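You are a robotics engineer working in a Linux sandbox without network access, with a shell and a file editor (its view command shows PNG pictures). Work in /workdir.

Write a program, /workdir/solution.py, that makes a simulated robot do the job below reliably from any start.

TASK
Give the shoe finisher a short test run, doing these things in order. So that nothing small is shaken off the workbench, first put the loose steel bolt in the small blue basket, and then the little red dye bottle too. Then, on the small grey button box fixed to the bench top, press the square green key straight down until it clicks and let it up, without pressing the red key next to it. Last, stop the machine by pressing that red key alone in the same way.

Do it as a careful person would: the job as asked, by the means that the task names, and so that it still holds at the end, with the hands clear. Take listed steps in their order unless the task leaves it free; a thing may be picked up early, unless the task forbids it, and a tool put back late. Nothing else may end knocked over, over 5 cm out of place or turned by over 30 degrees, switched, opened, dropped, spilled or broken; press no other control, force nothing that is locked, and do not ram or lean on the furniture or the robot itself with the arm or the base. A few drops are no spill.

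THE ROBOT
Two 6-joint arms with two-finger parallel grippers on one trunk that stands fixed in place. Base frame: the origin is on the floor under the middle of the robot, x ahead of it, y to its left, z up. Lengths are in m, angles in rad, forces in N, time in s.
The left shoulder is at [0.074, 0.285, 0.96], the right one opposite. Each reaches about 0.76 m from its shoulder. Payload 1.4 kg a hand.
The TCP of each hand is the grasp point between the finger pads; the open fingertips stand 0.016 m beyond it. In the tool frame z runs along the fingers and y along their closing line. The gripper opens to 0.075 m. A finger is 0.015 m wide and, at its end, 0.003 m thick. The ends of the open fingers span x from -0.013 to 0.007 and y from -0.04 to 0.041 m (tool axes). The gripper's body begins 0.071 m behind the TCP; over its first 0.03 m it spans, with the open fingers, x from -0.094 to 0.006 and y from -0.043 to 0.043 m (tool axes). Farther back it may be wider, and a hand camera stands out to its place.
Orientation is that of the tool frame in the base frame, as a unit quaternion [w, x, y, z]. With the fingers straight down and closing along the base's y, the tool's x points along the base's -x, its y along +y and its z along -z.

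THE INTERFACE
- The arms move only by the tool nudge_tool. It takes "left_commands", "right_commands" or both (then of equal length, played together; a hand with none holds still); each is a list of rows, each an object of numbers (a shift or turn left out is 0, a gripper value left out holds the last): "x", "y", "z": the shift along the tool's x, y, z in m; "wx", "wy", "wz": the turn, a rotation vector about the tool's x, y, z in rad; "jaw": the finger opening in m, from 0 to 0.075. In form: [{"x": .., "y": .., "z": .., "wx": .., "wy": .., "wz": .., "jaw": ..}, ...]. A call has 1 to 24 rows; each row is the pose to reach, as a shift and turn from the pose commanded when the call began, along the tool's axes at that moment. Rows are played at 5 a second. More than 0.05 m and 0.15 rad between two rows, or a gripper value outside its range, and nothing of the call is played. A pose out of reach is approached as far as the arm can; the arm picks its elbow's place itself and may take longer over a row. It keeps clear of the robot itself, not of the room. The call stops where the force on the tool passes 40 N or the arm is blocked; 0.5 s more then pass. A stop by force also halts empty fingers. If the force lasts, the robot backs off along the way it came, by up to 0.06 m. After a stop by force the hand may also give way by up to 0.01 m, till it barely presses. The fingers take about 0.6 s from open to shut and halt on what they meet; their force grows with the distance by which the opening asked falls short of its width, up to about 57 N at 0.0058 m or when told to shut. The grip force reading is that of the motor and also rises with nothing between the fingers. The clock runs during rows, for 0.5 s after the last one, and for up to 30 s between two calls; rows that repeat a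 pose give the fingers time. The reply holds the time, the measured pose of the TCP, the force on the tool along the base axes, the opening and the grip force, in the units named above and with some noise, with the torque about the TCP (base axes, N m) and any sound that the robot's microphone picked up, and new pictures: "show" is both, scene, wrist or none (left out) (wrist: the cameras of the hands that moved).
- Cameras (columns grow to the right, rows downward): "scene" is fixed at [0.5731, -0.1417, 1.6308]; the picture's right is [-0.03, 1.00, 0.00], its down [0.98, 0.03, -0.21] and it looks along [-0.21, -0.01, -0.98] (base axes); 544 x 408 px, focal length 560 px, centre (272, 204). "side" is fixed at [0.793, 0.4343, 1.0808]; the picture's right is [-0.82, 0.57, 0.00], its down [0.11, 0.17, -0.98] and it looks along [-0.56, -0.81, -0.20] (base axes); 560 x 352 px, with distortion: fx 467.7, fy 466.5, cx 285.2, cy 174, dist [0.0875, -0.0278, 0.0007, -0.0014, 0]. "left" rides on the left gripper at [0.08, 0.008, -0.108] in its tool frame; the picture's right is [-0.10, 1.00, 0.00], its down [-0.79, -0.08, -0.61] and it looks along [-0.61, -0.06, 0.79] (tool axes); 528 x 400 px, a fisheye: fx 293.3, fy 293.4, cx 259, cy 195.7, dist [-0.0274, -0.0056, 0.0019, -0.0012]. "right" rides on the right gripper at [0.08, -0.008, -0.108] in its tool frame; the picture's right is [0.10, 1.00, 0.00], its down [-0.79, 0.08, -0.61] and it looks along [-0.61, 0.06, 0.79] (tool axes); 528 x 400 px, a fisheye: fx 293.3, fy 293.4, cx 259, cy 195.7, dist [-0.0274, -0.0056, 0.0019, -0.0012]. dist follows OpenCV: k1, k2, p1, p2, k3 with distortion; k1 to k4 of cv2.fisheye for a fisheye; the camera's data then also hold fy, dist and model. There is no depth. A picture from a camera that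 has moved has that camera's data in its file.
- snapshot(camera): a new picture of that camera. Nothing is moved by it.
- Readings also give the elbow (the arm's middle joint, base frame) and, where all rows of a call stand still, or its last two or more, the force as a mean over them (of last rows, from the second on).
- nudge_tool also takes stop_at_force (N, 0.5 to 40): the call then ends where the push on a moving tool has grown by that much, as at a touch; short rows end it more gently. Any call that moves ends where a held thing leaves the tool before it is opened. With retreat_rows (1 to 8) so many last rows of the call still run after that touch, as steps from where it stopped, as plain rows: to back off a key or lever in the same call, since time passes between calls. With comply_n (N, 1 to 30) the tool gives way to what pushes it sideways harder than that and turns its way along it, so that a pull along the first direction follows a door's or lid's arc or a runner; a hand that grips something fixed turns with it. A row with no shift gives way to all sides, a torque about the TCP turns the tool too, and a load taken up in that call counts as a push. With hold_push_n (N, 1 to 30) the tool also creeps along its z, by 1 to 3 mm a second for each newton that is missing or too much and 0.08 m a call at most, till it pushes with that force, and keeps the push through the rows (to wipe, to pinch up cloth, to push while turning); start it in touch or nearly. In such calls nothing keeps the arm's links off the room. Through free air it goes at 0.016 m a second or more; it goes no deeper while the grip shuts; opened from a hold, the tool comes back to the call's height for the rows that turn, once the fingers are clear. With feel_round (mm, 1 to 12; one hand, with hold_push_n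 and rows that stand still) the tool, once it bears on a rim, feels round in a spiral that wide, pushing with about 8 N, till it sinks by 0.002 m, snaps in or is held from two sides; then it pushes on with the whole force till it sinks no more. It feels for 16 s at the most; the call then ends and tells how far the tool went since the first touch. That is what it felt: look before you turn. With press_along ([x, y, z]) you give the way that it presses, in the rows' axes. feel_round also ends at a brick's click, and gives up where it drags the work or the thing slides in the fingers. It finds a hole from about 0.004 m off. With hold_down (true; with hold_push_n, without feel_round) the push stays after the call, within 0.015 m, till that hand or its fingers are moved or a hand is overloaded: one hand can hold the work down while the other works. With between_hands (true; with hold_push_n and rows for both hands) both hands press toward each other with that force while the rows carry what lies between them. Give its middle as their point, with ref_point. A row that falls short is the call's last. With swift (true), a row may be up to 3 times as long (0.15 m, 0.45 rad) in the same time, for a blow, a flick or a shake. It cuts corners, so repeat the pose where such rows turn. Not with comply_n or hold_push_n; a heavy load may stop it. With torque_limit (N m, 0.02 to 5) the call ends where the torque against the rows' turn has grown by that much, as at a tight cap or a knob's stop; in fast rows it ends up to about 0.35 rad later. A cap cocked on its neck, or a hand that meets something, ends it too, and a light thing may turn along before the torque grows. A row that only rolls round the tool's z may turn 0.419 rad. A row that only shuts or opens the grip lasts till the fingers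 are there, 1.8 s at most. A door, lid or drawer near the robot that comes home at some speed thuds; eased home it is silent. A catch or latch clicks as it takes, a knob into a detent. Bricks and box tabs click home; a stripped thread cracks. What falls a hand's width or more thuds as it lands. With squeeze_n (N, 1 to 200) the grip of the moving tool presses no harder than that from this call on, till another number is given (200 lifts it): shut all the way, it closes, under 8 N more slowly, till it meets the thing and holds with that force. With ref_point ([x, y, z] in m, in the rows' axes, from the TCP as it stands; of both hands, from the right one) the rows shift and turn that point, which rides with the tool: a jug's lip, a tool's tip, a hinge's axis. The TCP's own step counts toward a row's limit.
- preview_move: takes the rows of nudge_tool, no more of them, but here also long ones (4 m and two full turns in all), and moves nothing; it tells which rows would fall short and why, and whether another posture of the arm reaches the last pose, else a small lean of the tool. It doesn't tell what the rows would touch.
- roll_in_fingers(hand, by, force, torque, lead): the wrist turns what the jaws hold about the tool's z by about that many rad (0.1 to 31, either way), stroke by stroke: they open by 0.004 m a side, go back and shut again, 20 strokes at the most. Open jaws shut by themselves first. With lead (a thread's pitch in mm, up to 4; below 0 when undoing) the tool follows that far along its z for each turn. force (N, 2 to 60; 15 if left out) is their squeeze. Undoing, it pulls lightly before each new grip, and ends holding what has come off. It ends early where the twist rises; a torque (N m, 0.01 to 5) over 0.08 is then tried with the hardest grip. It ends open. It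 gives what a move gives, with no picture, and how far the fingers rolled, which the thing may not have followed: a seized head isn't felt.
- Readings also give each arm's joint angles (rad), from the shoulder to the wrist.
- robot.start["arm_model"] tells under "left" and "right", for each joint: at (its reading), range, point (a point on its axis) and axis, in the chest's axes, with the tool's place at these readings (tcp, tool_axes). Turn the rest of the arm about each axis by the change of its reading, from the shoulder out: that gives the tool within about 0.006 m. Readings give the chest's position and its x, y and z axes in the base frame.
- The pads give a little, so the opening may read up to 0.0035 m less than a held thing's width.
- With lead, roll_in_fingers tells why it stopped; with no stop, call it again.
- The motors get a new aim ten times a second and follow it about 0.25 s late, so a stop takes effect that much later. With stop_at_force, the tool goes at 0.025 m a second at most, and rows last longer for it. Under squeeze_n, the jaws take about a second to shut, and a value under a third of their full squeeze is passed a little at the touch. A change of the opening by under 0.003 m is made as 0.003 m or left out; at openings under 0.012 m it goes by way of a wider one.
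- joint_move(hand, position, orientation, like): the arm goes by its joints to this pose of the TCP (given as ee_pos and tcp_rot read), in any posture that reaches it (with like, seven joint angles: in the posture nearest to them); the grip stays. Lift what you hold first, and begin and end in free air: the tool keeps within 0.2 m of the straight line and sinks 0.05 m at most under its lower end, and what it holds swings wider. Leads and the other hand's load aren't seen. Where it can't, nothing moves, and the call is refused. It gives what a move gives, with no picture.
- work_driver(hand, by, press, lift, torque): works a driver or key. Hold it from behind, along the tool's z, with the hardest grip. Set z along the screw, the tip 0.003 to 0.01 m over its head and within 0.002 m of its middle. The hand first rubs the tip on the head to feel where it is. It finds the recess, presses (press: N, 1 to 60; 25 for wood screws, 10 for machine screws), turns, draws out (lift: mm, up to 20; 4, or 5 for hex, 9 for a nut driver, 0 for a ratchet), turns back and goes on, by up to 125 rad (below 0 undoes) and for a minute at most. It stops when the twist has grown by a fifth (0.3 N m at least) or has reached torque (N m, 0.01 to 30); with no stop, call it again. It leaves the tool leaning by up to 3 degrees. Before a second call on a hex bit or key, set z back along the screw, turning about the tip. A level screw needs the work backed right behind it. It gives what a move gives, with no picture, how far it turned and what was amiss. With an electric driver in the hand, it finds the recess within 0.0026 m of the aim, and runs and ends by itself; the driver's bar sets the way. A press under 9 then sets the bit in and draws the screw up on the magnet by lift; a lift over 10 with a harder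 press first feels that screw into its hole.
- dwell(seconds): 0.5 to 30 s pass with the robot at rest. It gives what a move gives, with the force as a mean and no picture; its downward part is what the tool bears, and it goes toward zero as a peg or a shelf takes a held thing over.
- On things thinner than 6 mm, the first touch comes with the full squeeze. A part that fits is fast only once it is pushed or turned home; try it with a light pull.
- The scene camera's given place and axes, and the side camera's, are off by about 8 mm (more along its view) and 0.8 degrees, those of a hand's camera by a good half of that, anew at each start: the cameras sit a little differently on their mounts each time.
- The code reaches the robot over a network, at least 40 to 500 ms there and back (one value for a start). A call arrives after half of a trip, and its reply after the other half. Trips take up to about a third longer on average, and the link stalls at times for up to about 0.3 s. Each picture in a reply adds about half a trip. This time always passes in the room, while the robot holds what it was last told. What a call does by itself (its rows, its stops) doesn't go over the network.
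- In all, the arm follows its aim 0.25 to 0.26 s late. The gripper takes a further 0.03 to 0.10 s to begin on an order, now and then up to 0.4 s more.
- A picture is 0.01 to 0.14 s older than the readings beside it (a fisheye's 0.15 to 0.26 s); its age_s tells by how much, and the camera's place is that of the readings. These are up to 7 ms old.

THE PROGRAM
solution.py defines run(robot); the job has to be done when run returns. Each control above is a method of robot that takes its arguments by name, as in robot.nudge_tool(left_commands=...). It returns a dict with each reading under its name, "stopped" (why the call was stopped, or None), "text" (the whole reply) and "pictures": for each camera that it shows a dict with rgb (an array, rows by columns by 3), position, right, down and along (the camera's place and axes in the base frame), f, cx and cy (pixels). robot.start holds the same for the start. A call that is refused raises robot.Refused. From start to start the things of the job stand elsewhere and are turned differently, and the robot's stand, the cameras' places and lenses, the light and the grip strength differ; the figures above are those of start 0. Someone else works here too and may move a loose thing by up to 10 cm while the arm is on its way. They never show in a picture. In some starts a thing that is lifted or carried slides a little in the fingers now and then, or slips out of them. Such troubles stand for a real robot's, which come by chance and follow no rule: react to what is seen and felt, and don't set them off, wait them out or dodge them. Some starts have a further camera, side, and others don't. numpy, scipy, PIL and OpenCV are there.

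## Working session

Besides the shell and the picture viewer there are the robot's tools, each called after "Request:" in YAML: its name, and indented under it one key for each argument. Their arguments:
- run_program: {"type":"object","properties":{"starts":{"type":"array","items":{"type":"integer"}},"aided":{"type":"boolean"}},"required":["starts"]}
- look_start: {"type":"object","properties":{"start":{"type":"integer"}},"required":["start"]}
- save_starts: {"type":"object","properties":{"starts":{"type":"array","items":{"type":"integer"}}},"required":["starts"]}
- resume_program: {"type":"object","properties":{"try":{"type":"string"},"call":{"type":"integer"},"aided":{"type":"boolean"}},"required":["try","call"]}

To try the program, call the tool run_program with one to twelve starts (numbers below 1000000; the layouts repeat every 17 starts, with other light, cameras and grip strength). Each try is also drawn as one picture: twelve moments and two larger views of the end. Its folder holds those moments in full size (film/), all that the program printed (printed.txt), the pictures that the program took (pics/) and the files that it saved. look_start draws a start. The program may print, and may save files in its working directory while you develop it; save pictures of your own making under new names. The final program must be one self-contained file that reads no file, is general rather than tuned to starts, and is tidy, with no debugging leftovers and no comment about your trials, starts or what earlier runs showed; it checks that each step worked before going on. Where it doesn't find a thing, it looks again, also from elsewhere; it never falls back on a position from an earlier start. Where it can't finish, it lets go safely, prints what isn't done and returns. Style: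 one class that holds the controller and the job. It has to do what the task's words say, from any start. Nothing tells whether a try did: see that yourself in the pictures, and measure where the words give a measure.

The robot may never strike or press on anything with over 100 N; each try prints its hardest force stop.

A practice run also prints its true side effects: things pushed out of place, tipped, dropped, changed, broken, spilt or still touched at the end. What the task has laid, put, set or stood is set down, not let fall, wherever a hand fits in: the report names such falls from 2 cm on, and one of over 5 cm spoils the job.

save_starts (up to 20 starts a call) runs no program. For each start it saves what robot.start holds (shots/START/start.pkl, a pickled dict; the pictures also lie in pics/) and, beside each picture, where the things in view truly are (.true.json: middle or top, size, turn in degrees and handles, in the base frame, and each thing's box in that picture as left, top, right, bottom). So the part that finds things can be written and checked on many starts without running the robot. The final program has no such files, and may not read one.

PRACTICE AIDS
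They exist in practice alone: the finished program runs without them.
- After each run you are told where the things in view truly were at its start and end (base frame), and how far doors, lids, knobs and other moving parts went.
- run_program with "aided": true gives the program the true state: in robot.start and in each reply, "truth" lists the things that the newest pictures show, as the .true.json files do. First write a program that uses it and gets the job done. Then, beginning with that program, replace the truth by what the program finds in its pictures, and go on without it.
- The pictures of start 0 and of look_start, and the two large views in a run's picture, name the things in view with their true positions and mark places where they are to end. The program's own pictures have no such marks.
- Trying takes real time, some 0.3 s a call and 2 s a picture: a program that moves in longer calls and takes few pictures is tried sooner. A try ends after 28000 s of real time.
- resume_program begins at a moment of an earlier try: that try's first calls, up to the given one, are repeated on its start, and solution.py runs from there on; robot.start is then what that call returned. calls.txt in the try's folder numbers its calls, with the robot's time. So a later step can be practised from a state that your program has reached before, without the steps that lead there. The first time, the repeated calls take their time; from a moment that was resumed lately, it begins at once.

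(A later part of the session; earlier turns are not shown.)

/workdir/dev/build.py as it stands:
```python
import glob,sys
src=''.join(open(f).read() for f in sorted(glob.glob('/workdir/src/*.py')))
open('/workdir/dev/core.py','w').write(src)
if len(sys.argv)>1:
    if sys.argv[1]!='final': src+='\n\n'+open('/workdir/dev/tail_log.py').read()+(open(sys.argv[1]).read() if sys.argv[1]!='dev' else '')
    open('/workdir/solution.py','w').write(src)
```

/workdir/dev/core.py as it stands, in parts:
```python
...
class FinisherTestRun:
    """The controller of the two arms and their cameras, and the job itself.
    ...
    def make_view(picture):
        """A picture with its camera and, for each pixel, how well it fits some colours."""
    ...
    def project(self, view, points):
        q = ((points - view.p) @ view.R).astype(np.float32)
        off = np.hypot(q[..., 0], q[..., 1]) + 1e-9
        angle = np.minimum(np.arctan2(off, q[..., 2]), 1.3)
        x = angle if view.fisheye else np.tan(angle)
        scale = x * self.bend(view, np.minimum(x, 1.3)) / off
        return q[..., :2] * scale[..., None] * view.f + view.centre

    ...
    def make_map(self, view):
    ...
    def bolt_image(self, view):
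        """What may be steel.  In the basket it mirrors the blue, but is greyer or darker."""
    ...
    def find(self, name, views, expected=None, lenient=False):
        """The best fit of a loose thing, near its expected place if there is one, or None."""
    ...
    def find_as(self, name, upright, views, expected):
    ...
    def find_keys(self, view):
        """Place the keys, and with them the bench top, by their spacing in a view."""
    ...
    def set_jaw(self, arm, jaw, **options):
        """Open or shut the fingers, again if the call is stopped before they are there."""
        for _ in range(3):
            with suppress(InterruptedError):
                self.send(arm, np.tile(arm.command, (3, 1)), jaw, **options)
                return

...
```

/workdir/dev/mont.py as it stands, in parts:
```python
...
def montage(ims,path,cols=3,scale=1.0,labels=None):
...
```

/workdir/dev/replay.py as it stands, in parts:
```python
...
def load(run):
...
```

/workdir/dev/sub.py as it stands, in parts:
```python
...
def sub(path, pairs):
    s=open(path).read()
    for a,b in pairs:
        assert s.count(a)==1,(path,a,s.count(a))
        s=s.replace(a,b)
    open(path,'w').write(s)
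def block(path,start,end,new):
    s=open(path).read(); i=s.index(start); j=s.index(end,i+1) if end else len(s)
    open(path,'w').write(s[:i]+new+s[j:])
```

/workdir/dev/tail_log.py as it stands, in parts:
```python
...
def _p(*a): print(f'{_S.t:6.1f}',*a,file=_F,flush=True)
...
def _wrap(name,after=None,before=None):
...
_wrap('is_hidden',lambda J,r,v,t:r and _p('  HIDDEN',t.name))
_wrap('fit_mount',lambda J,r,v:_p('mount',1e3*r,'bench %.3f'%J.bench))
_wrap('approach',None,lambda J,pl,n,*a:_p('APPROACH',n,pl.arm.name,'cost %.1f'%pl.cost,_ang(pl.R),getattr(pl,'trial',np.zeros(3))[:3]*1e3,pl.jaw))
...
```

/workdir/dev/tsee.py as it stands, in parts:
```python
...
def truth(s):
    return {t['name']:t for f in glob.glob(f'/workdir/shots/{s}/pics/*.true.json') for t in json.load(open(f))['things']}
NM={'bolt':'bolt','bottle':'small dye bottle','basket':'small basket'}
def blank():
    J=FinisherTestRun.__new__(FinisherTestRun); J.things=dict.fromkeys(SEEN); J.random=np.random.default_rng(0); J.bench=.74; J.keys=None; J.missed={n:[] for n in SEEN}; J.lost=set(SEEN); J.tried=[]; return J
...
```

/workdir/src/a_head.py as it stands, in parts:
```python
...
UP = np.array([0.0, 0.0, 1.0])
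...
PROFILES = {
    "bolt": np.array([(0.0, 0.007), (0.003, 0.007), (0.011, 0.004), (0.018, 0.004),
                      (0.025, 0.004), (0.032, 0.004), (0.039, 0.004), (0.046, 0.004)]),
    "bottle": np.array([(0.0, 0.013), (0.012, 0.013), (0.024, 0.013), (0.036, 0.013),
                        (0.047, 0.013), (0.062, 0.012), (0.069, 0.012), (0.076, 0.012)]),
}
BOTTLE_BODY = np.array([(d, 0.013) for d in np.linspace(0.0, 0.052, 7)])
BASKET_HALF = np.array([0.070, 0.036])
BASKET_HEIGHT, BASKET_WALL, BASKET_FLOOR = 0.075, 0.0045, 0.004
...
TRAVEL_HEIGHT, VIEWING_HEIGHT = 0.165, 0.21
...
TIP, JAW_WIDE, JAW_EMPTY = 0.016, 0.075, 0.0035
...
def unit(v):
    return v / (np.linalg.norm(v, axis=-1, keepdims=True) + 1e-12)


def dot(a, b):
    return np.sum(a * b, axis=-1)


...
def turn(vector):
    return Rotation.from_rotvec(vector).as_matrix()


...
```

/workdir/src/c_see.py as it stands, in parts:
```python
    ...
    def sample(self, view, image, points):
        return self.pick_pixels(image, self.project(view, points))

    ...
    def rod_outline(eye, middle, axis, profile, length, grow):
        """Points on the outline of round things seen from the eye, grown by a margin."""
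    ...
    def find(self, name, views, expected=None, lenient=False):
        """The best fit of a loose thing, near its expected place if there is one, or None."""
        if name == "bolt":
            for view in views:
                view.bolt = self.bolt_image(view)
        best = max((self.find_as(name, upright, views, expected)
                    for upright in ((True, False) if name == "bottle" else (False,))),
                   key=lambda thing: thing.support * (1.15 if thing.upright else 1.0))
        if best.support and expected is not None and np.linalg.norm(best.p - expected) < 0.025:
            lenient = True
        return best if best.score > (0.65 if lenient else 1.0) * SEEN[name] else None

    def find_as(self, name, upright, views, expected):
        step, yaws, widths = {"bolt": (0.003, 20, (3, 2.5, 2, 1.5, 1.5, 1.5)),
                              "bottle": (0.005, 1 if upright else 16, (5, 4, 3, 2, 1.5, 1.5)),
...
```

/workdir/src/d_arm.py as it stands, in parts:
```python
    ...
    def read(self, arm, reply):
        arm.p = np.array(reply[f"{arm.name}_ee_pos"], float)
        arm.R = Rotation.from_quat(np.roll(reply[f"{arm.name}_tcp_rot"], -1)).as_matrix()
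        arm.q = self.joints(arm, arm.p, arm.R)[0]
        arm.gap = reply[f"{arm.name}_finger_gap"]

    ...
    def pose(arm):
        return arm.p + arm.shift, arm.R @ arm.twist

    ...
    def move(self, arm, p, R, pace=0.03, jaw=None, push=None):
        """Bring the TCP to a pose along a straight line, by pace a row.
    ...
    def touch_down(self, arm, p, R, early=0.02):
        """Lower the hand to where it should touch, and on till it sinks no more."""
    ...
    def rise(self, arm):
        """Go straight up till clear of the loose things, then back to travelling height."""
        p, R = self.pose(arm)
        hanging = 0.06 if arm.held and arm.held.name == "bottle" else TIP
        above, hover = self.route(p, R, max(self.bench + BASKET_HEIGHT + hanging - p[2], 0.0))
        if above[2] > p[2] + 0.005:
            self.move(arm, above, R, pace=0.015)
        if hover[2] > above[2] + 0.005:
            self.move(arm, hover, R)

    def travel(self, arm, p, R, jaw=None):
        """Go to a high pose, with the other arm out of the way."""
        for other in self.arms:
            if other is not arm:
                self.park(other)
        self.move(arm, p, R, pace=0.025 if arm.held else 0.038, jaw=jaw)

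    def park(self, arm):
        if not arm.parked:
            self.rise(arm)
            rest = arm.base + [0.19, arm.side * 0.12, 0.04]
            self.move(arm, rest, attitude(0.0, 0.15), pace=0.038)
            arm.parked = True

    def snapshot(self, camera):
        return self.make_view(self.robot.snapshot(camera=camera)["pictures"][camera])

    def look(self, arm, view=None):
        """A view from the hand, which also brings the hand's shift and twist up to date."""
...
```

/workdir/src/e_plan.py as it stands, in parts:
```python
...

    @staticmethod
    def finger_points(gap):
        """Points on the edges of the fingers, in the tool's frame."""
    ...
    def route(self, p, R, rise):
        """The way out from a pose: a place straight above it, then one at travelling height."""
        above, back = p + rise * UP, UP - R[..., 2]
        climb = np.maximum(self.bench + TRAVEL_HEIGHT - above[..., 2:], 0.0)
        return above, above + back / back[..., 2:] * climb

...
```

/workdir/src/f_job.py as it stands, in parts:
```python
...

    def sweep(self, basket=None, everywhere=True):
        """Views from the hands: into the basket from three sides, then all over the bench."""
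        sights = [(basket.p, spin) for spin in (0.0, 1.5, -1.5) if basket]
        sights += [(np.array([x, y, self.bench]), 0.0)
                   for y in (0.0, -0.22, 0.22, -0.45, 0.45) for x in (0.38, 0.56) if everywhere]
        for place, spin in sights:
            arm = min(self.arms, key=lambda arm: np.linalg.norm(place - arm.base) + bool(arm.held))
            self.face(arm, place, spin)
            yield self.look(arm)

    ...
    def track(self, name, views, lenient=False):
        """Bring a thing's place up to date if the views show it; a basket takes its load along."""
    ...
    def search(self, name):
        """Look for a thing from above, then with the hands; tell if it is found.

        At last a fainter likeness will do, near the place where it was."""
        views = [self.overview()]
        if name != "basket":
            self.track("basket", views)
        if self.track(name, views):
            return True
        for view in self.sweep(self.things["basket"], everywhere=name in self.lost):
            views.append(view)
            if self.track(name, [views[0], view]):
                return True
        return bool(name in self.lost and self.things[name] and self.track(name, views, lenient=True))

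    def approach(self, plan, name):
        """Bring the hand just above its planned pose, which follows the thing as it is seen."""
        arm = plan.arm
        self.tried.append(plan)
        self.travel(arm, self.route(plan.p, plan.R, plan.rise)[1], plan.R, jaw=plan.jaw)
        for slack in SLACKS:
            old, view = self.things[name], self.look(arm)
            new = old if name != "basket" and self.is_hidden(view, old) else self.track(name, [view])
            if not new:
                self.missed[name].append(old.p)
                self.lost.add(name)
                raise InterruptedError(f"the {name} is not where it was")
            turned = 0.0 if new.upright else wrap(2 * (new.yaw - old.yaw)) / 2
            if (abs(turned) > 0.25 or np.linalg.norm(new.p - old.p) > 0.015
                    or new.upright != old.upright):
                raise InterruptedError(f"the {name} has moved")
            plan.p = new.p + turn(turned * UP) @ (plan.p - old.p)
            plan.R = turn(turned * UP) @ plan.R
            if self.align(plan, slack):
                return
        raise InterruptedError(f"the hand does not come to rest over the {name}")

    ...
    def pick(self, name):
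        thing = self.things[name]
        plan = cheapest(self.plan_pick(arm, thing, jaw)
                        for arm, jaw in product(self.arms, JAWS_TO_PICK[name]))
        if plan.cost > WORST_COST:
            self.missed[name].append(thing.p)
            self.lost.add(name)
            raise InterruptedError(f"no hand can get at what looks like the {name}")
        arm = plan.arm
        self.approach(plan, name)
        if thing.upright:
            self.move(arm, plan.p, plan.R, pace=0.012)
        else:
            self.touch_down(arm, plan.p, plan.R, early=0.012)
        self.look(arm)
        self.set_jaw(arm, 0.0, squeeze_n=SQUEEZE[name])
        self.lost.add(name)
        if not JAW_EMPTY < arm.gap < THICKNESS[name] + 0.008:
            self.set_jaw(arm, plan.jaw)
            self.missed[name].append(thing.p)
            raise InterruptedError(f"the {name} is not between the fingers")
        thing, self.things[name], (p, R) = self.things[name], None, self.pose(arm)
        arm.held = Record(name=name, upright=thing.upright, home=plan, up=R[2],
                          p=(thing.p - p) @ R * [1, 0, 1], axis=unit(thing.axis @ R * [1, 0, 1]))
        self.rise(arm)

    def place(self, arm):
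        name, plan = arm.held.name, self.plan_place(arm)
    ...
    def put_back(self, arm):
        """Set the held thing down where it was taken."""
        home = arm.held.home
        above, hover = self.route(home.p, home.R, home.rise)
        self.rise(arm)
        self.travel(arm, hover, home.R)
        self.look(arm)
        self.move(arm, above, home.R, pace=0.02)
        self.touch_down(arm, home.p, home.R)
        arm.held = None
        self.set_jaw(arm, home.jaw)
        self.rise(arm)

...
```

View /workdir/view/m.png

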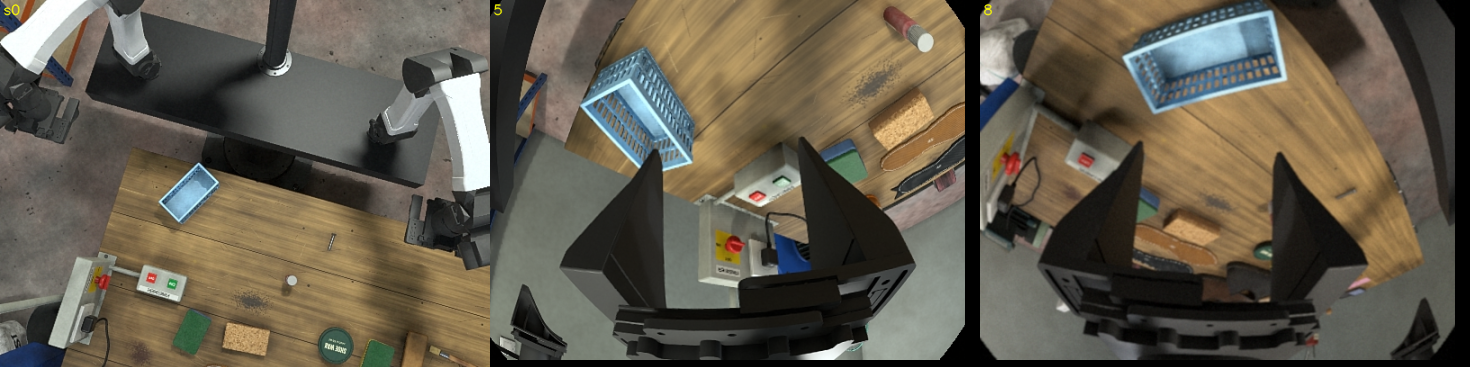

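```bash
cd /workdir && cat > dev/t1.py <<'E'
import sys; sys.path.insert(0,'/workdir/dev')
from replay import *; from mont import montage
J,V,view,S=load('014_start62'); view(V[2]); J.things['bolt']=None
ims=[]
for w in S[:3]:
    w.bolt=J.bolt_image(w)
    b=J.find_as('bolt',False,[w],None); print(b.score,getattr(b,'p',None))
    b=J.find_as('bolt',False,[w],np.array([.334,.263,.746])); print(b.score,getattr(b,'p',None))
    u=J.project(w,np.array([.334,.263,.746])).astype(int); s=np.s_[u[1]-20:u[1]+20,u[0]-20:u[0]+20]
    ims+=[cv2.resize(x,None,fx=6,fy=6,interpolation=0) for x in (w.rgb[s].astype(np.uint8),(255*np.dstack([w.thing[s]]*3)).astype(np.uint8))]
print(w.f,w.p)
montage(ims,'view/m.png',6,1.0,['']*6)
E
python dev/t1.py; cat dev/tsee.py
```

```text
0.58529234 [0.3 0.3 0.7]
0.5845217 [0.3 0.3 0.7]
0.5935867 [0.3 0.3 0.7]
0.5950397 [0.3 0.3 0.7]
0.59489644 [0.3 0.3 0.7]
0.59499615 [0.3 0.3 0.7]
[560.5 560.5] [0.5 0.1 2.1]
import os,pickle,sys,time,json,glob; sys.path.insert(0,'/workdir/dev')
from core import *
np.set_printoptions(linewidth=200,suppress=True,precision=0)
def truth(s):
    return {t['name']:t for f in glob.glob(f'/workdir/shots/{s}/pics/*.true.json') for t in json.load(open(f))['things']}
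NM={'bolt':'bolt','bottle':'small dye bottle','basket':'small basket'}
def blank():
    J=FinisherTestRun.__new__(FinisherTestRun); J.things=dict.fromkeys(SEEN); J.random=np.random.default_rng(0); J.bench=.74; J.keys=None; J.missed={n:[] for n in SEEN}; J.lost=set(SEEN); J.tried=[]; return J
if __name__=='__main__':
  for s in range(int(sys.argv[1]),int(sys.argv[2])):
    r=pickle.load(open(f'/workdir/shots/{s}/start.pkl','rb')); T=truth(s); J=blank()
    v=J.make_view(r['pictures']['scene']); k=J.key_pixels(v); o=f'{s:2d} '
    if not k: print(s,'NO KEYS'); continue
    h,w=v.light.shape; edge=min(min(u[0],u[1],w-u[0],h-u[1]) for u in k)
    g,rd=[J.at_height(v,u,.7935) for u in k]; J.bench=v.p[2]-(v.p[2]-.7935)*.054/np.linalg.norm(g-rd)-.0535
    g,rd=[J.at_height(v,u,J.bench+.0535) for u in k]; off=(g-T['green bench button']['centre'])[:2]; J.keys={'green':g,'red':rd}
    J.make_map(v); views=[v]; o+=f'{J.bench:.3f} e{edge:.0f} {1e3*off}'
    for n in ('basket','bolt','bottle'):
        f=J.things[n]=J.find(n,views); t=T.get(NM[n])
        if not f: o+=f' | {n} NONE'; continue
        e=np.linalg.norm((f.p-t["centre"])[:2]-off)*1e3 if t else -1
        o+=f' | {f.score:.2f} {e:.0f}'+('!!!' if e>12 else '')+('' if n!='bottle' or f.upright else ' LYING')
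    print(o)
```

View /workdir/view/m.png

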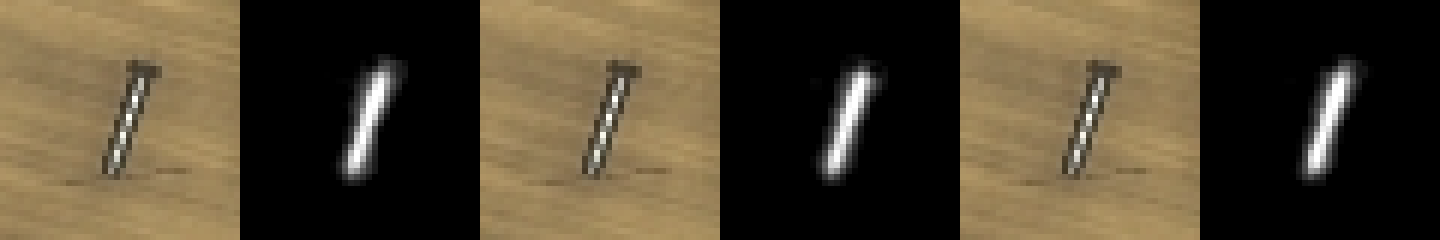

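```bash
cd /workdir && cat > dev/tfalse.py <<'E'
from tsee import *
res={'bolt':[],'bottle':[]}
for s in range(0,60):
    r=pickle.load(open(f'/workdir/shots/{s}/start.pkl','rb')); T=truth(s); J=blank()
    v=J.make_view(r['pictures']['scene'])
    if not J.find_keys(v): continue
    off=(J.keys['green']-T['green bench button']['centre'])*[1,1,0]; J.make_map(v)
    J.things['basket']=J.find('basket',[v]); v.bolt=J.bolt_image(v)
    for n in res:
        t=T.get(NM[n]); ups=(False,) if n=='bolt' else (True,False)
        tr=max(J.find_as(n,u,[v],None).score for u in ups)
        if t:
            c=np.array(t['centre'])+off; J.missed[n]=[c+d for d in np.array([(0,0,0),(.02,0,0),(-.02,0,0),(0,.02,0),(0,-.02,0),(.02,.02,0),(-.02,.02,0),(.02,-.02,0),(-.02,-.02,0)]*2)]
            f=max((J.find_as(n,u,[v],None) for u in ups),key=lambda f:f.score)
            near=f.score and np.linalg.norm((f.p-c)[:2])<.03
            res[n].append((s,v.p[2],tr,0 if near else f.score))
for n,a in res.items():
    a=np.array(a); print(n,'true low',[(int(x[0]),round(x[1],2),round(x[2],2)) for x in a[np.argsort(a[:,2])[:8]].tolist()]); print('  false high',[(int(x[0]),round(x[3],2)) for x in a[np.argsort(-a[:,3])[:10]].tolist()])
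E
cd dev && python tfalse.py
```

```text
bolt true low [(51, 1.64, 0.73), (11, 1.7, 0.73), (21, 2.08, 0.79), (28, 1.66, 0.82), (30, 1.77, 0.84), (45, 1.69, 0.86), (52, 1.95, 0.87), (34, 1.65, 0.87)]
  false high [(54, 0.7), (33, 0.65), (48, 0.64), (7, 0.62), (2, 0.62), (6, 0.6), (22, 0.59), (42, 0.59), (57, 0.59), (12, 0.58)]
bottle true low [(22, 1.6, 0.49), (15, 1.65, 0.58), (34, 1.65, 0.65), (6, 1.68, 0.66), (49, 1.63, 0.66), (7, 1.66, 0.68), (16, 1.65, 0.68), (57, 1.68, 0.68)]
  false high [(37, 0.55), (30, 0.54), (49, 0.52), (20, 0.51), (3, 0.51), (19, 0.49), (13, 0.47), (25, 0.47), (6, 0.45), (58, 0.45)]
```

```bash
cd /workdir && python - <<'E'
import sys; sys.path.insert(0,'dev')
from sub import sub, block
sub('src/a_head.py',[("BOTTLE_BODY = np.array([(d, 0.013) for d in np.linspace(0.0, 0.052, 7)])",
"BOTTLE_SHOULDER = 0.053  # where the red body ends\nBOTTLE_BODY = np.array([(d, 0.013) for d in np.linspace(0.0, BOTTLE_SHOULDER, 7)])")])
s=open('src/c_see.py').read().replace("        return best\n\n\n    def find_keys","        return best\n\n    def find_keys")
s+='''
    def fit_grip(self, view, arm):
        """How far the held bottle has slid and tilted in the fingers, if its shoulder shows."""
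        held, (p, R) = arm.held, self.pose(arm)
        length, radius = PROFILES["bottle"][-1, 0], PROFILES["bottle"][0, 1]
        solid, arc = np.maximum(view.thing, view.red), np.linspace(-0.9, 0.9, 7)[:, None]

        def fits(trials, width):
            axes = R @ turn(trials[:, 1:] * [0, 1, 0])
            middle = p + dot(axes, (held.p - trials[:, :1] * held.up)[:, None])
            axis = axes @ held.axis
            side = unit(np.cross(axis, middle - view.p))[:, None]
            ring = middle[:, None] + radius * (
                np.sin(arc) * side + np.cos(arc) * np.cross(axis[:, None], side))
            body, cap = (np.mean([
                self.sample(view, view.red, ring + (BOTTLE_SHOULDER - length / 2 + d) * axis[:, None])
                for d in steps], axis=0) for steps in ((-width, -0.005, -0.009), (width, 0.009, 0.015)))
            inside, outside = (self.sample(view, solid, self.rod_outline(
                view.p, middle, axis, BOTTLE_BODY, length, g)[:, :-5]) for g in (-width, width))
            outline = np.nan_to_num(inside - outside)
            return (np.nan_to_num(body - cap).mean(axis=1),
                    0.3 * outline[:, :-5].mean(axis=1) + 0.4 * outline[:, -5:].mean(axis=1))

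        def score(trials, width):
            return sum(fits(trials, width)) - 0.3 * np.square(trials[:, 1])

        grid = np.array(list(product(np.arange(-0.01, 0.046, 0.002), np.arange(-0.9, 0.91, 0.06))))
        best = self.climb(score, grid[np.argmax(score(grid, 0.003))], (0.002, 0.06),
                          np.array([3, 2, 1.5, 1.5]) / 1000)
        return best if fits(best[None], 0.0015)[0][0] > 0.6 else np.zeros(2)
'''
open('src/c_see.py','w').write(s)
sub('src/d_arm.py',[
('''        hanging = 0.06 if arm.held and arm.held.name == "bottle" else TIP
        above, hover = self.route(p, R, max(self.bench + BASKET_HEIGHT + hanging - p[2], 0.0))
''','''        clear = self.bench + BASKET_HEIGHT + self.hanging(arm)
        above, hover = self.route(p, R, max(clear - p[2], 0.0))
'''),
('''    @staticmethod
    def tool_pose(arm, q):''','''    def hanging(self, arm):
        """How far the fingers, or what they hold, reach below the TCP."""
        if not arm.held:
            return TIP
        profile, up = PROFILES[arm.held.name], self.pose(arm)[1][2]
        steep = min(abs(up @ arm.held.axis), 1.0)
        return max(TIP, steep * profile[-1, 0] / 2 + np.sqrt(1 - steep ** 2) * profile[0, 1]
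                   - up @ arm.held.p)

    @staticmethod
    def tool_pose(arm, q):''')])
sub('src/e_plan.py',[
('''        climb = np.maximum(self.bench + TRAVEL_HEIGHT - above[..., 2:], 0.0)
''','''        height = max(TRAVEL_HEIGHT, *(BASKET_HEIGHT + 0.045 + self.hanging(a) for a in self.arms))
        climb = np.maximum(self.bench + height - above[..., 2:], 0.0)
''')])
block('src/f_job.py','    def sweep(','        for place, spin in sights','''    def sweep(self, hint=None, basket=None, everywhere=True):
        """Views from the hands: at a hint, into the basket from three sides, all over the bench."""
        sights = [(hint.p, 0.0)] if hint else []
        sights += [(basket.p, spin) for spin in (0.0, 1.5, -1.5) if basket]
        sights += [(np.array([x, y, self.bench]), 0.0)
                   for y in (0.0, -0.22, 0.22, -0.45, 0.45) for x in (0.38, 0.56) if everywhere]
''')
sub('src/f_job.py',[
('''        for view in self.sweep(self.things["basket"], everywhere=name in self.lost):
''','''        lost = name in self.lost
        hint = lost and self.find(name, views, lenient=True)
        for view in self.sweep(hint, self.things["basket"], everywhere=lost):
'''),
('''        return bool(name in self.lost and self.things[name] and self.track(name, views, lenient=True))
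''','''        return bool(lost and self.things[name] and self.track(name, views, lenient=True))

    def check_grip(self, arm, view):
        """Take note if the held bottle no longer sits in the fingers as it did."""
        held = arm.held
        slide, tilt = self.fit_grip(view, arm) if held and held.name == "bottle" else (0.0, 0.0)
        if abs(slide) > 0.007 or abs(tilt) > 0.16:
            turned = turn([0.0, tilt, 0.0])
            held.p = turned @ (held.p - slide * held.up)
            held.axis, held.up = turned @ held.axis, turned @ held.up
            raise InterruptedError("the bottle has slid in the fingers")
'''),
('''            old, view = self.things[name], self.look(arm)
''','''            old, view = self.things[name], self.look(arm)
            self.check_grip(arm, view)
'''),
('''axis=unit(thing.axis @ R * [1, 0, 1]))
        self.rise(arm)
''','''axis=unit(thing.axis @ R * [1, 0, 1]))
        self.rise(arm)
        self.check_grip(arm, self.look(arm))
'''),
('''        above, hover = self.route(home.p, home.R, home.rise)
        self.rise(arm)
        self.travel(arm, hover, home.R)
        self.look(arm)
        self.move(arm, above, home.R, pace=0.02)
        self.touch_down(arm, home.p, home.R)
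''','''        self.rise(arm)
        self.travel(arm, self.route(home.p, home.R, home.rise)[1], home.R)
        self.look(arm)
        p = np.append(home.p[:2], self.bench + self.hanging(arm))
        self.move(arm, p + home.rise * UP, home.R, pace=0.02)
        self.touch_down(arm, p, home.R)
''')])
sub('dev/tail_log.py',[("_wrap('fit_mount'","_wrap('fit_grip',lambda J,r,v,a:_p('  grip %.1f mm %.0f d'%(1e3*r[0],np.degrees(r[1]))))\n_wrap('fit_mount'")])
E
python dev/build.py dev; cat dev/tplan.py; cat > dev/tgrip2.py <<'E'
import sys; sys.path.insert(0,'/workdir/dev')
from replay import *
for a in sys.argv[1:]:
    for d in sorted(glob.glob(f'/workdir/runs/{a}*')):
        run=d.split('/')[-1]; J,V,view,S=load(run); o=run
        for v in V:
            if not v['held'] or v['held']['name']!='bottle' or v['tool'][0][2]-v['bench']<0.12: continue
            arm=Record(held=Record(**v['held']),p=v['tool'][0],R=v['tool'][1],shift=np.zeros(3),twist=np.eye(3))
            b=J.fit_grip(view(v),arm); o+=f" [{b[0]*1e3:.0f} {np.degrees(b[1]):.0f}d h{1e3*J.hanging(arm):.0f}]"
        print(o,flush=True)
E
python dev/tgrip2.py 014 011_start29 011_start46 008_start12
```

```text
import sys; sys.path.insert(0,'/workdir/dev')
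from tsee import *
def ang(R): return np.degrees(Rotation.from_matrix(R@turn([0,np.pi,0])).as_euler('ZXY'))[[0,2,1]]*[1,-1,1]
def setup(s):
    r=pickle.load(open(f'/workdir/shots/{s}/start.pkl','rb')); T=truth(s); J=FinisherTestRun(Record(start=r)); J.bench=.74
    J.keys={c:np.array(T[c+' bench button']['centre']) for c in ('green','red')}
    for n in NM:
        t=T[NM[n]]; yaw=np.radians(t['yaw']+90); th=Record(name=n,upright=n=='bottle',yaw=yaw,p=np.array(t['centre']))
        if n=='basket': th.p[2]=.74
        else: (th.p,),(th.axis,)=J.rod_pose(n,th.upright,np.array([[*th.p[:2],yaw]]))
        J.things[n]=th
    return J
def go(J):
    o=''
    for n in ('bolt','bottle'):
        th=J.things[n]; P=[J.plan_pick(a,th,j) for a in J.arms for j in JAWS_TO_PICK[n]]; pl=min(P,key=lambda p:p.cost); a=pl.arm
        a.held=Record(name=n,upright=th.upright,p=(th.p-pl.p)@pl.R,axis=th.axis@pl.R,up=pl.R[2])
        q=J.plan_place(a); f=q.p+J.finger_points(JAW_TO_RELEASE[n])@q.R.T
        o+=f' |{n[:3]} {a.name[0]} {pl.cost:4.1f} {ang(pl.R)}j{pl.jaw*1e3:.0f}> {q.cost:4.1f} {ang(q.R)} s{q.trial[0]*1e3:3.0f} f{q.fall*1e3:2.0f} c{J.room_in_basket(f)*1e3:.0f}'
        th.p=q.p+q.R@a.held.p; ax=q.R@a.held.axis; th.yaw=np.arctan2(ax[1],ax[0]); a.held=None
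    for c in ('red',):
        pl=min([J.plan_press(a,c) for a in J.arms],key=lambda p:p.cost); o+=f' |{c} {pl.arm.name[0]} {pl.cost:4.1f} {ang(pl.R)}'
    return o
if __name__=='__main__':
  for s in map(int,sys.argv[1:]) if len(sys.argv)>1 else range(17):
    J=setup(s); t0=time.time(); o=go(J); print(f'{s:2d}',o,'%.0fs'%(time.time()-t0))
014_start14 [-1 1d h57] [-0 -1d h57]
014_start15 [-1 2d h58] [-1 2d h58] [-1 0d h58] [-2 -0d h58]
014_start16 [-0 2d h59] [0 -1d h59]
014_start4 [-2 3d h58] [0 5d h58] [-0 -1d h58] [-2 0d h58] [1 4d h58]
014_start51 [0 7d h52] [-2 1d h51]
014_start61 [-2 -0d h55] [-2 3d h55] [-2 2d h55]
014_start62 [-3 -1d h57] [-3 2d h56] [-3 4d h57]
014_start9 [27 1d h58] [27 1d h58] [26 11d h58] [25 13d h58] [26 12d h57] [26 12d h58] [28 24d h58] [28 24d h58] [28 24d h58] [20 47d h58] [25 36d h58] [25 36d h58] [0 0d h58] [17 49d h58] [0 0d h58]
011_start29 [-2 1d h53] [-2 1d h54]
011_start46 [-3 0d h55] [-3 1d h55]
008_start12 [-3 1d h54] [-4 -1d h54]
```

```bash
cd /workdir && sed -i 's/abs(tilt) > 0.16/abs(tilt) > 0.2/' src/f_job.py && cat > dev/hook_lying.py <<'E'

# dev only: lay the bottle on its side once, and let the bolt go once on the way
_done=set(); _place=FinisherTestRun.place
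def _pl(J,arm):
    n=arm.held.name
    if n not in _done:
        _done.add(n); h=arm.held.home; _p('INJECT',n)
        if n=='bottle':
            R=h.R@turn([0,-0.55,0]); p=h.p+0.012*UP
        else: R=h.R; p=h.p+0.05*UP
        J.move(arm,p+0.06*UP,R,pace=0.02); J.move(arm,p,R,pace=0.012,push=0)
        arm.held=None; J.set_jaw(arm,0.06)
        raise InterruptedError('staged drop')
    return _place(J,arm)
FinisherTestRun.place=_pl
E
cat > dev/hook_slide.py <<'E'

# dev only: the bottle is held higher than believed; the scene picture shows no keys
BOTTLE_GRIP_HEIGHT=0.064
_done=set(); _cg=FinisherTestRun.check_grip; _fk=FinisherTestRun.find_keys
def _c(J,arm,view):
    if arm.held and arm.held.name=='bottle' and not _done:
        _done.add(1); arm.held.p=arm.held.p+0.024*arm.held.up; _p('INJECT slide')
    return _cg(J,arm,view)
def _f(J,view):
    r=view.fisheye and _fk(J,view); _p('find_keys',r,J.bench,r and 1e3*J.keys['green']); return r
FinisherTestRun.check_grip=_c; FinisherTestRun.find_keys=_f
E
python dev/build.py dev/hook_lying.py; cd dev; python tplan.py
```

```text
 0  |bol r  0.3 [ 3. 19.  0.]j30>  1.1 [-26.   5.  -0.] s-25 f 3 c4 |bot r  0.2 [30. 19.  0.]j54>  0.1 [74. 19. -0.] s 25 f 0 c8 |red r  0.5 [11. 28.  0.] 5s
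 1  |bol r  0.1 [43.  7.  0.]j30>  1.1 [75. -2. -4.] s-25 f 6 c4 |bot r  0.3 [45. 23.  0.]j54>  0.2 [-13.  23.  -0.] s 25 f 0 c8 |red r  0.6 [23. 32.  0.] 5s
 2  |bol l  0.7 [36.  7.  0.]j30>  0.9 [-8.  2. -1.] s-25 f 4 c4 |bot l  0.0 [45.  3.  0.]j54>  0.5 [74.  3. -1.] s 23 f 0 c6 |red r  0.3 [23. 24.  0.] 4s
 3  |bol r  2.0 [46. 11.  6.]j30>  1.0 [16.  3.  2.] s 25 f 3 c4 |bot l  0.2 [-30.  19.   0.]j54>  0.3 [-76.  20.   0.] s-23 f 0 c7 |red r  0.8 [34. 36.  0.] 5s
 4  |bol l  0.9 [-70.   7.  11.]j30>  2.0 [-30.  26.   0.] s-26 f 5 c4 |bot l  0.6 [30. 28.  0.]j54>  5.2 [-47.  31.   0.] s 20 f 0 c2 |red r  0.5 [11. 28.  0.] 5s
 5  |bol r  0.9 [50. 11. -6.]j30>  1.1 [-23.   5.  -4.] s-24 f 6 c4 |bot r  0.5 [30. 28.  0.]j54>  0.2 [65. 27.  0.] s 25 f 0 c9 |red r  0.5 [11. 28.  0.] 5s
 6  |bol l  0.0 [-106.    3.    0.]j30>  2.6 [-29.  28.  -5.] s-27 f 6 c3 |bot l  0.7 [-75.  36.   0.]j54>  3.6 [-44.  36.   1.] s 20 f 0 c2 |red r  1.6 [-11.  48.  11.] 4s
 7  |bol l  0.0 [29.  3.  0.]j30>  1.9 [-39.  21.  -3.] s-23 f 8 c4 |bot l  0.5 [-45.  28.   0.]j54>  3.4 [-37.  29.  -0.] s 24 f 0 c2 |red r  0.6 [34. 32.  0.] 4s
 8  |bol l  0.1 [-130.  -13.    0.]j30>  1.4 [-58.   7.   5.] s 25 f 5 c4 |bot l  0.1 [-15.  11.   0.]j54>  3.4 [39. 13. -2.] s-19 f 0 c7 |red r  0.8 [23. 36.  0.] 5s
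 9  |bol l  0.8 [-94.  28.   6.]j30>  1.1 [-17.  18.  -0.] s-25 f 5 c4 |bot l  0.3 [-75.  19.   0.]j54>  5.8 [-44.  23.   1.] s 20 f 0 c2 |red r  0.6 [23. 32.  0.] 4s
10  |bol l  0.0 [-113.   -1.    0.]j30>  1.4 [-151.   10.   10.] s-25 f 6 c4 |bot l  0.1 [30. 15.  0.]j54>  0.7 [-51.  16.  -0.] s 20 f 0 c7 |red r  0.3 [23. 24.  0.] 4s
11  |bol l  0.0 [-3. -1.  0.]j30>  1.4 [-19.  11.  -5.] s-24 f 6 c4 |bot l  0.1 [-45.  11.   0.]j54>  4.0 [-118.   13.    3.] s 20 f 0 c6 |red r  0.2 [11. 20.  0.] 4s
12  |bol l  0.1 [ 82. -13.   0.]j30>  1.0 [-102.   -1.    1.] s 25 f 3 c4 |bot l  0.0 [60. -1.  0.]j54>  0.8 [61. -1. -0.] s-32 f 0 c3 |red r  0.3 [23. 24.  0.] 5s
13  |bol l  0.0 [82. -1.  0.]j30>  1.1 [-47.   7.   0.] s 24 f 5 c4 |bot l  0.0 [-15.  -1.   0.]j54>  0.7 [-142.    0.    0.] s-22 f 0 c4 |red l  0.1 [46. 12.  0.] 4s
14  |bol l  0.0 [75. -1.  0.]j30>  2.4 [ 60.  -0. -13.] s-24 f10 c3 |bot l  0.2 [-0. 19.  0.]j54>  0.5 [-34.  20.   0.] s 20 f 0 c6 |red r  1.3 [34. 48.  0.] 4s
15  |bol r  1.4 [ 72.  15. -11.]j30>  0.9 [ 98.   2. -10.] s-25 f 4 c5 |bot r  0.3 [30. 23.  0.]j54>  0.2 [ 1. 23.  0.] s 25 f 0 c9 |red r  0.5 [11. 28.  0.] 4s
16  |bol l  0.0 [-128.   -1.    0.]j30>  5.1 [ 57.  -5. -18.] s 26 f17 c3 |bot l  0.5 [30. 28.  0.]j54>  0.8 [-39.  29.  -0.] s-27 f 0 c7 |red r  0.4 [46. 24.  0.] 4s
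```

Request:
run_program:
  starts: [0,1,2,3]
  aided: true

```text
start 0: the program ran to its end; ended at 284 s after 160 calls; force stops 0; side effects: basket was pushed out of place; basket is still touched; picture: runs/015_start0/film.png
truly, at the start (base frame, m): bolt middle [0.468, -0.122, 0.746], turned 93.0 degrees; small basket middle [0.415, -0.241, 0.777], turned -107.0 degrees; small dye bottle middle [0.52, -0.064, 0.776], turned 90.0 degrees; green bench button middle [0.609, -0.093, 0.793], slid to -0.0 (shut 0.0, open 0.005); red bench button middle [0.609, -0.147, 0.793], slid to -0.0 (shut 0.0, open 0.005); bottle cap middle [0.52, -0.064, 0.808], turned 90.0 degrees; red isolator switch middle [0.645, -0.249, 0.84], turned to 90.0 degrees (shut 0.0, open 90.0); top narrow drawer middle [0.451, -0.145, 0.601], slid to 0.0 (shut 0.0, open 0.27)
truly, at the end (base frame, m): bolt middle [0.29, -0.37, 0.932], turned -80.0 degrees; small basket middle [0.27, -0.399, 0.976], turned -75.0 degrees; small dye bottle middle [0.282, -0.388, 0.946], turned 95.0 degrees; green bench button middle [0.609, -0.093, 0.793], slid to -0.0 (shut 0.0, open 0.005); red bench button middle [0.609, -0.147, 0.793], slid to -0.0 (shut 0.0, open 0.005); bottle cap middle [0.254, -0.393, 0.958], turned 95.0 degrees; red isolator switch middle [0.645, -0.249, 0.84], turned to 90.0 degrees (shut 0.0, open 90.0); horsehair shoe brush middle [0.638, 0.528, 0.76], turned -180.0 degrees
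truly, parts that move: green bench button slides from 0 (shut) to 5 (open) mm: -0 at the start, -0 to -0 on the way, -0 at the end; red bench button slides from 0 (shut) to 5 (open) mm: -0 at the start, -0 to -0 on the way, -0 at the end; red isolator switch turns from 0 (shut) to 90 (open) degrees: 90 at the start, 90 to 90 on the way, 90 at the end; top narrow drawer slides from 0 (shut) to 270 (open) mm: 0 at the start, 0 to 0 on the way, 0 at the end; sole heel turns from 0 (shut) to 50 (open) degrees: 0 at the start, 0 to 0 on the way, 0 at the end; second narrow drawer slides from 0 (shut) to 270 (open) mm: 0 at the start, 0 to 0 on the way, 0 at the end; sole waist turns from 0 (shut) to 50 (open) degrees: -0 at the start, -0 to -0 on the way, -0 at the end; sole ball turns from 0 (shut) to 50 (open) degrees: 0 at the start, 0 to 0 on the way, 0 at the end
Trying again: the bolt has moved.
Trying again: staged drop.
Trying again: the bolt has moved.
Trying again: staged drop.
Trying again: no hand can get at what looks like the bottle.
Stopped: the bottle is nowhere to be seen. Not done: put the dye bottle in the basket, press the green key, press the red key.

start 1: the program ran to its end; ended at 247 s after 128 calls; force stops 0; side effects: none; picture: runs/015_start1/film.png
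truly, at the start (base frame, m): bolt middle [0.448, -0.034, 0.746], turned -47.0 degrees; small basket middle [0.381, -0.169, 0.777], turned -13.0 degrees; small dye bottle middle [0.449, 0.08, 0.776], turned 90.0 degrees; green bench button middle [0.609, -0.043, 0.793], slid to -0.0 (shut 0.0, open 0.005); red bench button middle [0.609, -0.097, 0.793], slid to -0.0 (shut 0.0, open 0.005); bottle cap middle [0.449, 0.08, 0.808], turned 90.0 degrees; red isolator switch middle [0.645, -0.199, 0.84], turned to 90.0 degrees (shut 0.0, open 90.0); top narrow drawer middle [0.451, -0.095, 0.601], slid to 0.0 (shut 0.0, open 0.27)
truly, at the end (base frame, m): bolt middle [0.378, -0.119, 0.75], turned 124.0 degrees; small basket middle [0.378, -0.167, 0.777], turned -13.0 degrees; small dye bottle middle [0.377, -0.184, 0.757], turned -22.0 degrees; green bench button middle [0.609, -0.043, 0.793], slid to -0.0 (shut 0.0, open 0.005); red bench button middle [0.609, -0.097, 0.793], slid to -0.0 (shut 0.0, open 0.005); bottle cap middle [0.365, -0.213, 0.757], turned -22.0 degrees
truly, parts that move: green bench button slides from 0 (shut) to 5 (open) mm: -0 at the start, -0 to 5 on the way, -0 at the end; red bench button slides from 0 (shut) to 5 (open) mm: -0 at the start, -0 to 5 on the way, -0 at the end; red isolator switch turns from 0 (shut) to 90 (open) degrees: 90 at the start, 90 to 90 on the way, 90 at the end; top narrow drawer slides from 0 (shut) to 270 (open) mm: 0 at the start, 0 to 0 on the way, 0 at the end; sole heel turns from 0 (shut) to 50 (open) degrees: 0 at the start, 0 to 0 on the way, 0 at the end; second narrow drawer slides from 0 (shut) to 270 (open) mm: 0 at the start, 0 to 0 on the way, 0 at the end; sole waist turns from 0 (shut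) to 50 (open) degrees: -0 at the start, -0 to -0 on the way, -0 at the end; sole ball turns from 0 (shut) to 50 (open) degrees: 0 at the start, 0 to 0 on the way, 0 at the end
Trying again: staged drop.
Trying again: staged drop.
Trying again: the bottle has slid in the fingers.

start 2: the program ran to its end; ended at 225 s after 130 calls; force stops 0; side effects: none; picture: runs/015_start2/film.png
truly, at the start (base frame, m): bolt middle [0.522, 0.212, 0.746], turned -54.0 degrees; small basket middle [0.46, 0.112, 0.777], turned -107.0 degrees; small dye bottle middle [0.47, 0.26, 0.776], turned 90.0 degrees; green bench button middle [0.559, -0.043, 0.793], slid to -0.0 (shut 0.0, open 0.005); red bench button middle [0.559, -0.097, 0.793], slid to -0.0 (shut 0.0, open 0.005); bottle cap middle [0.47, 0.26, 0.808], turned 90.0 degrees; red isolator switch middle [0.595, -0.199, 0.84], turned to 90.0 degrees (shut 0.0, open 90.0); top narrow drawer middle [0.401, -0.095, 0.601], slid to 0.0 (shut 0.0, open 0.27); horsehair shoe brush middle [0.588, 0.578, 0.76], turned -180.0 degrees; scouring sponge middle [0.605, 0.495, 0.756]; polish tin lid middle [0.595, 0.39, 0.756], turned -90.0 degrees
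truly, at the end (base frame, m): bolt middle [0.427, 0.1, 0.75], turned 72.0 degrees; small basket middle [0.458, 0.11, 0.777], turned -116.0 degrees; small dye bottle middle [0.459, 0.119, 0.757], turned -114.0 degrees; green bench button middle [0.559, -0.043, 0.793], slid to -0.0 (shut 0.0, open 0.005); red bench button middle [0.559, -0.097, 0.793], slid to -0.0 (shut 0.0, open 0.005); polish tin lid middle [0.595, 0.39, 0.756], turned -90.0 degrees; polish tin middle [0.595, 0.39, 0.749], turned -90.0 degrees
truly, parts that move: green bench button slides from 0 (shut) to 5 (open) mm: -0 at the start, -0 to 5 on the way, -0 at the end; red bench button slides from 0 (shut) to 5 (open) mm: -0 at the start, -0 to 5 on the way, -0 at the end; red isolator switch turns from 0 (shut) to 90 (open) degrees: 90 at the start, 90 to 90 on the way, 90 at the end; top narrow drawer slides from 0 (shut) to 270 (open) mm: 0 at the start, 0 to 0 on the way, 0 at the end; sole heel turns from 0 (shut) to 50 (open) degrees: 0 at the start, 0 to 0 on the way, 0 at the end; sole waist turns from 0 (shut) to 50 (open) degrees: -0 at the start, -0 to -0 on the way, -0 at the end; sole ball turns from 0 (shut) to 50 (open) degrees: 0 at the start, 0 to 0 on the way, 0 at the end; sole toe turns from 0 (shut) to 50 (open) degrees: -0 at the start, -0 to -0 on the way, -0 at the end
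Trying again: staged drop.
Trying again: staged drop.

start 3: the program ran to its end; ended at 274 s after 147 calls; force stops 0; side effects: none; picture: runs/015_start3/film.png
truly, at the start (base frame, m): bolt middle [0.488, -0.12, 0.746], turned -44.0 degrees; small basket middle [0.379, -0.093, 0.777], turned 98.0 degrees; small dye bottle middle [0.52, 0.056, 0.776], turned 90.0 degrees; green bench button middle [0.609, 0.007, 0.793], slid to -0.0 (shut 0.0, open 0.005); red bench button middle [0.609, -0.047, 0.793], slid to -0.0 (shut 0.0, open 0.005); bottle cap middle [0.52, 0.056, 0.808], turned 90.0 degrees; red isolator switch middle [0.645, -0.149, 0.84], turned to 90.0 degrees (shut 0.0, open 90.0)
truly, at the end (base frame, m): bolt middle [0.354, -0.129, 0.75], turned 87.0 degrees; small basket middle [0.381, -0.104, 0.777], turned 98.0 degrees; small dye bottle middle [0.39, -0.093, 0.757], turned -99.0 degrees; green bench button middle [0.609, 0.007, 0.793], slid to -0.0 (shut 0.0, open 0.005); red bench button middle [0.609, -0.047, 0.793], slid to -0.0 (shut 0.0, open 0.005); bottle cap middle [0.421, -0.097, 0.757], turned -99.0 degrees
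truly, parts that move: green bench button slides from 0 (shut) to 5 (open) mm: -0 at the start, -0 to 5 on the way, -0 at the end; red bench button slides from 0 (shut) to 5 (open) mm: -0 at the start, -0 to 5 on the way, -0 at the end; red isolator switch turns from 0 (shut) to 90 (open) degrees: 90 at the start, 90 to 90 on the way, 90 at the end; top narrow drawer slides from 0 (shut) to 270 (open) mm: 0 at the start, 0 to 0 on the way, 0 at the end; second narrow drawer slides from 0 (shut) to 270 (open) mm: 0 at the start, 0 to 0 on the way, 0 at the end; sole heel turns from 0 (shut) to 50 (open) degrees: 0 at the start, 0 to 0 on the way, 0 at the end; sole waist turns from 0 (shut) to 50 (open) degrees: -0 at the start, -0 to -0 on the way, -0 at the end; small spray bottle trigger turns from 0 (shut) to 20 (open) degrees: -0 at the start, -0 to -0 on the way, -0 at the end
Trying again: staged drop.
Trying again: staged drop.
Trying again: the bottle has slid in the fingers.
Trying again: the bottle has slid in the fingers.
Trying again: the bottle has slid in the fingers.
Trying again: the bottle has slid in the fingers.
Trying again: the bottle has slid in the fingers.
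Trying again: the bottle has slid in the fingers.
```

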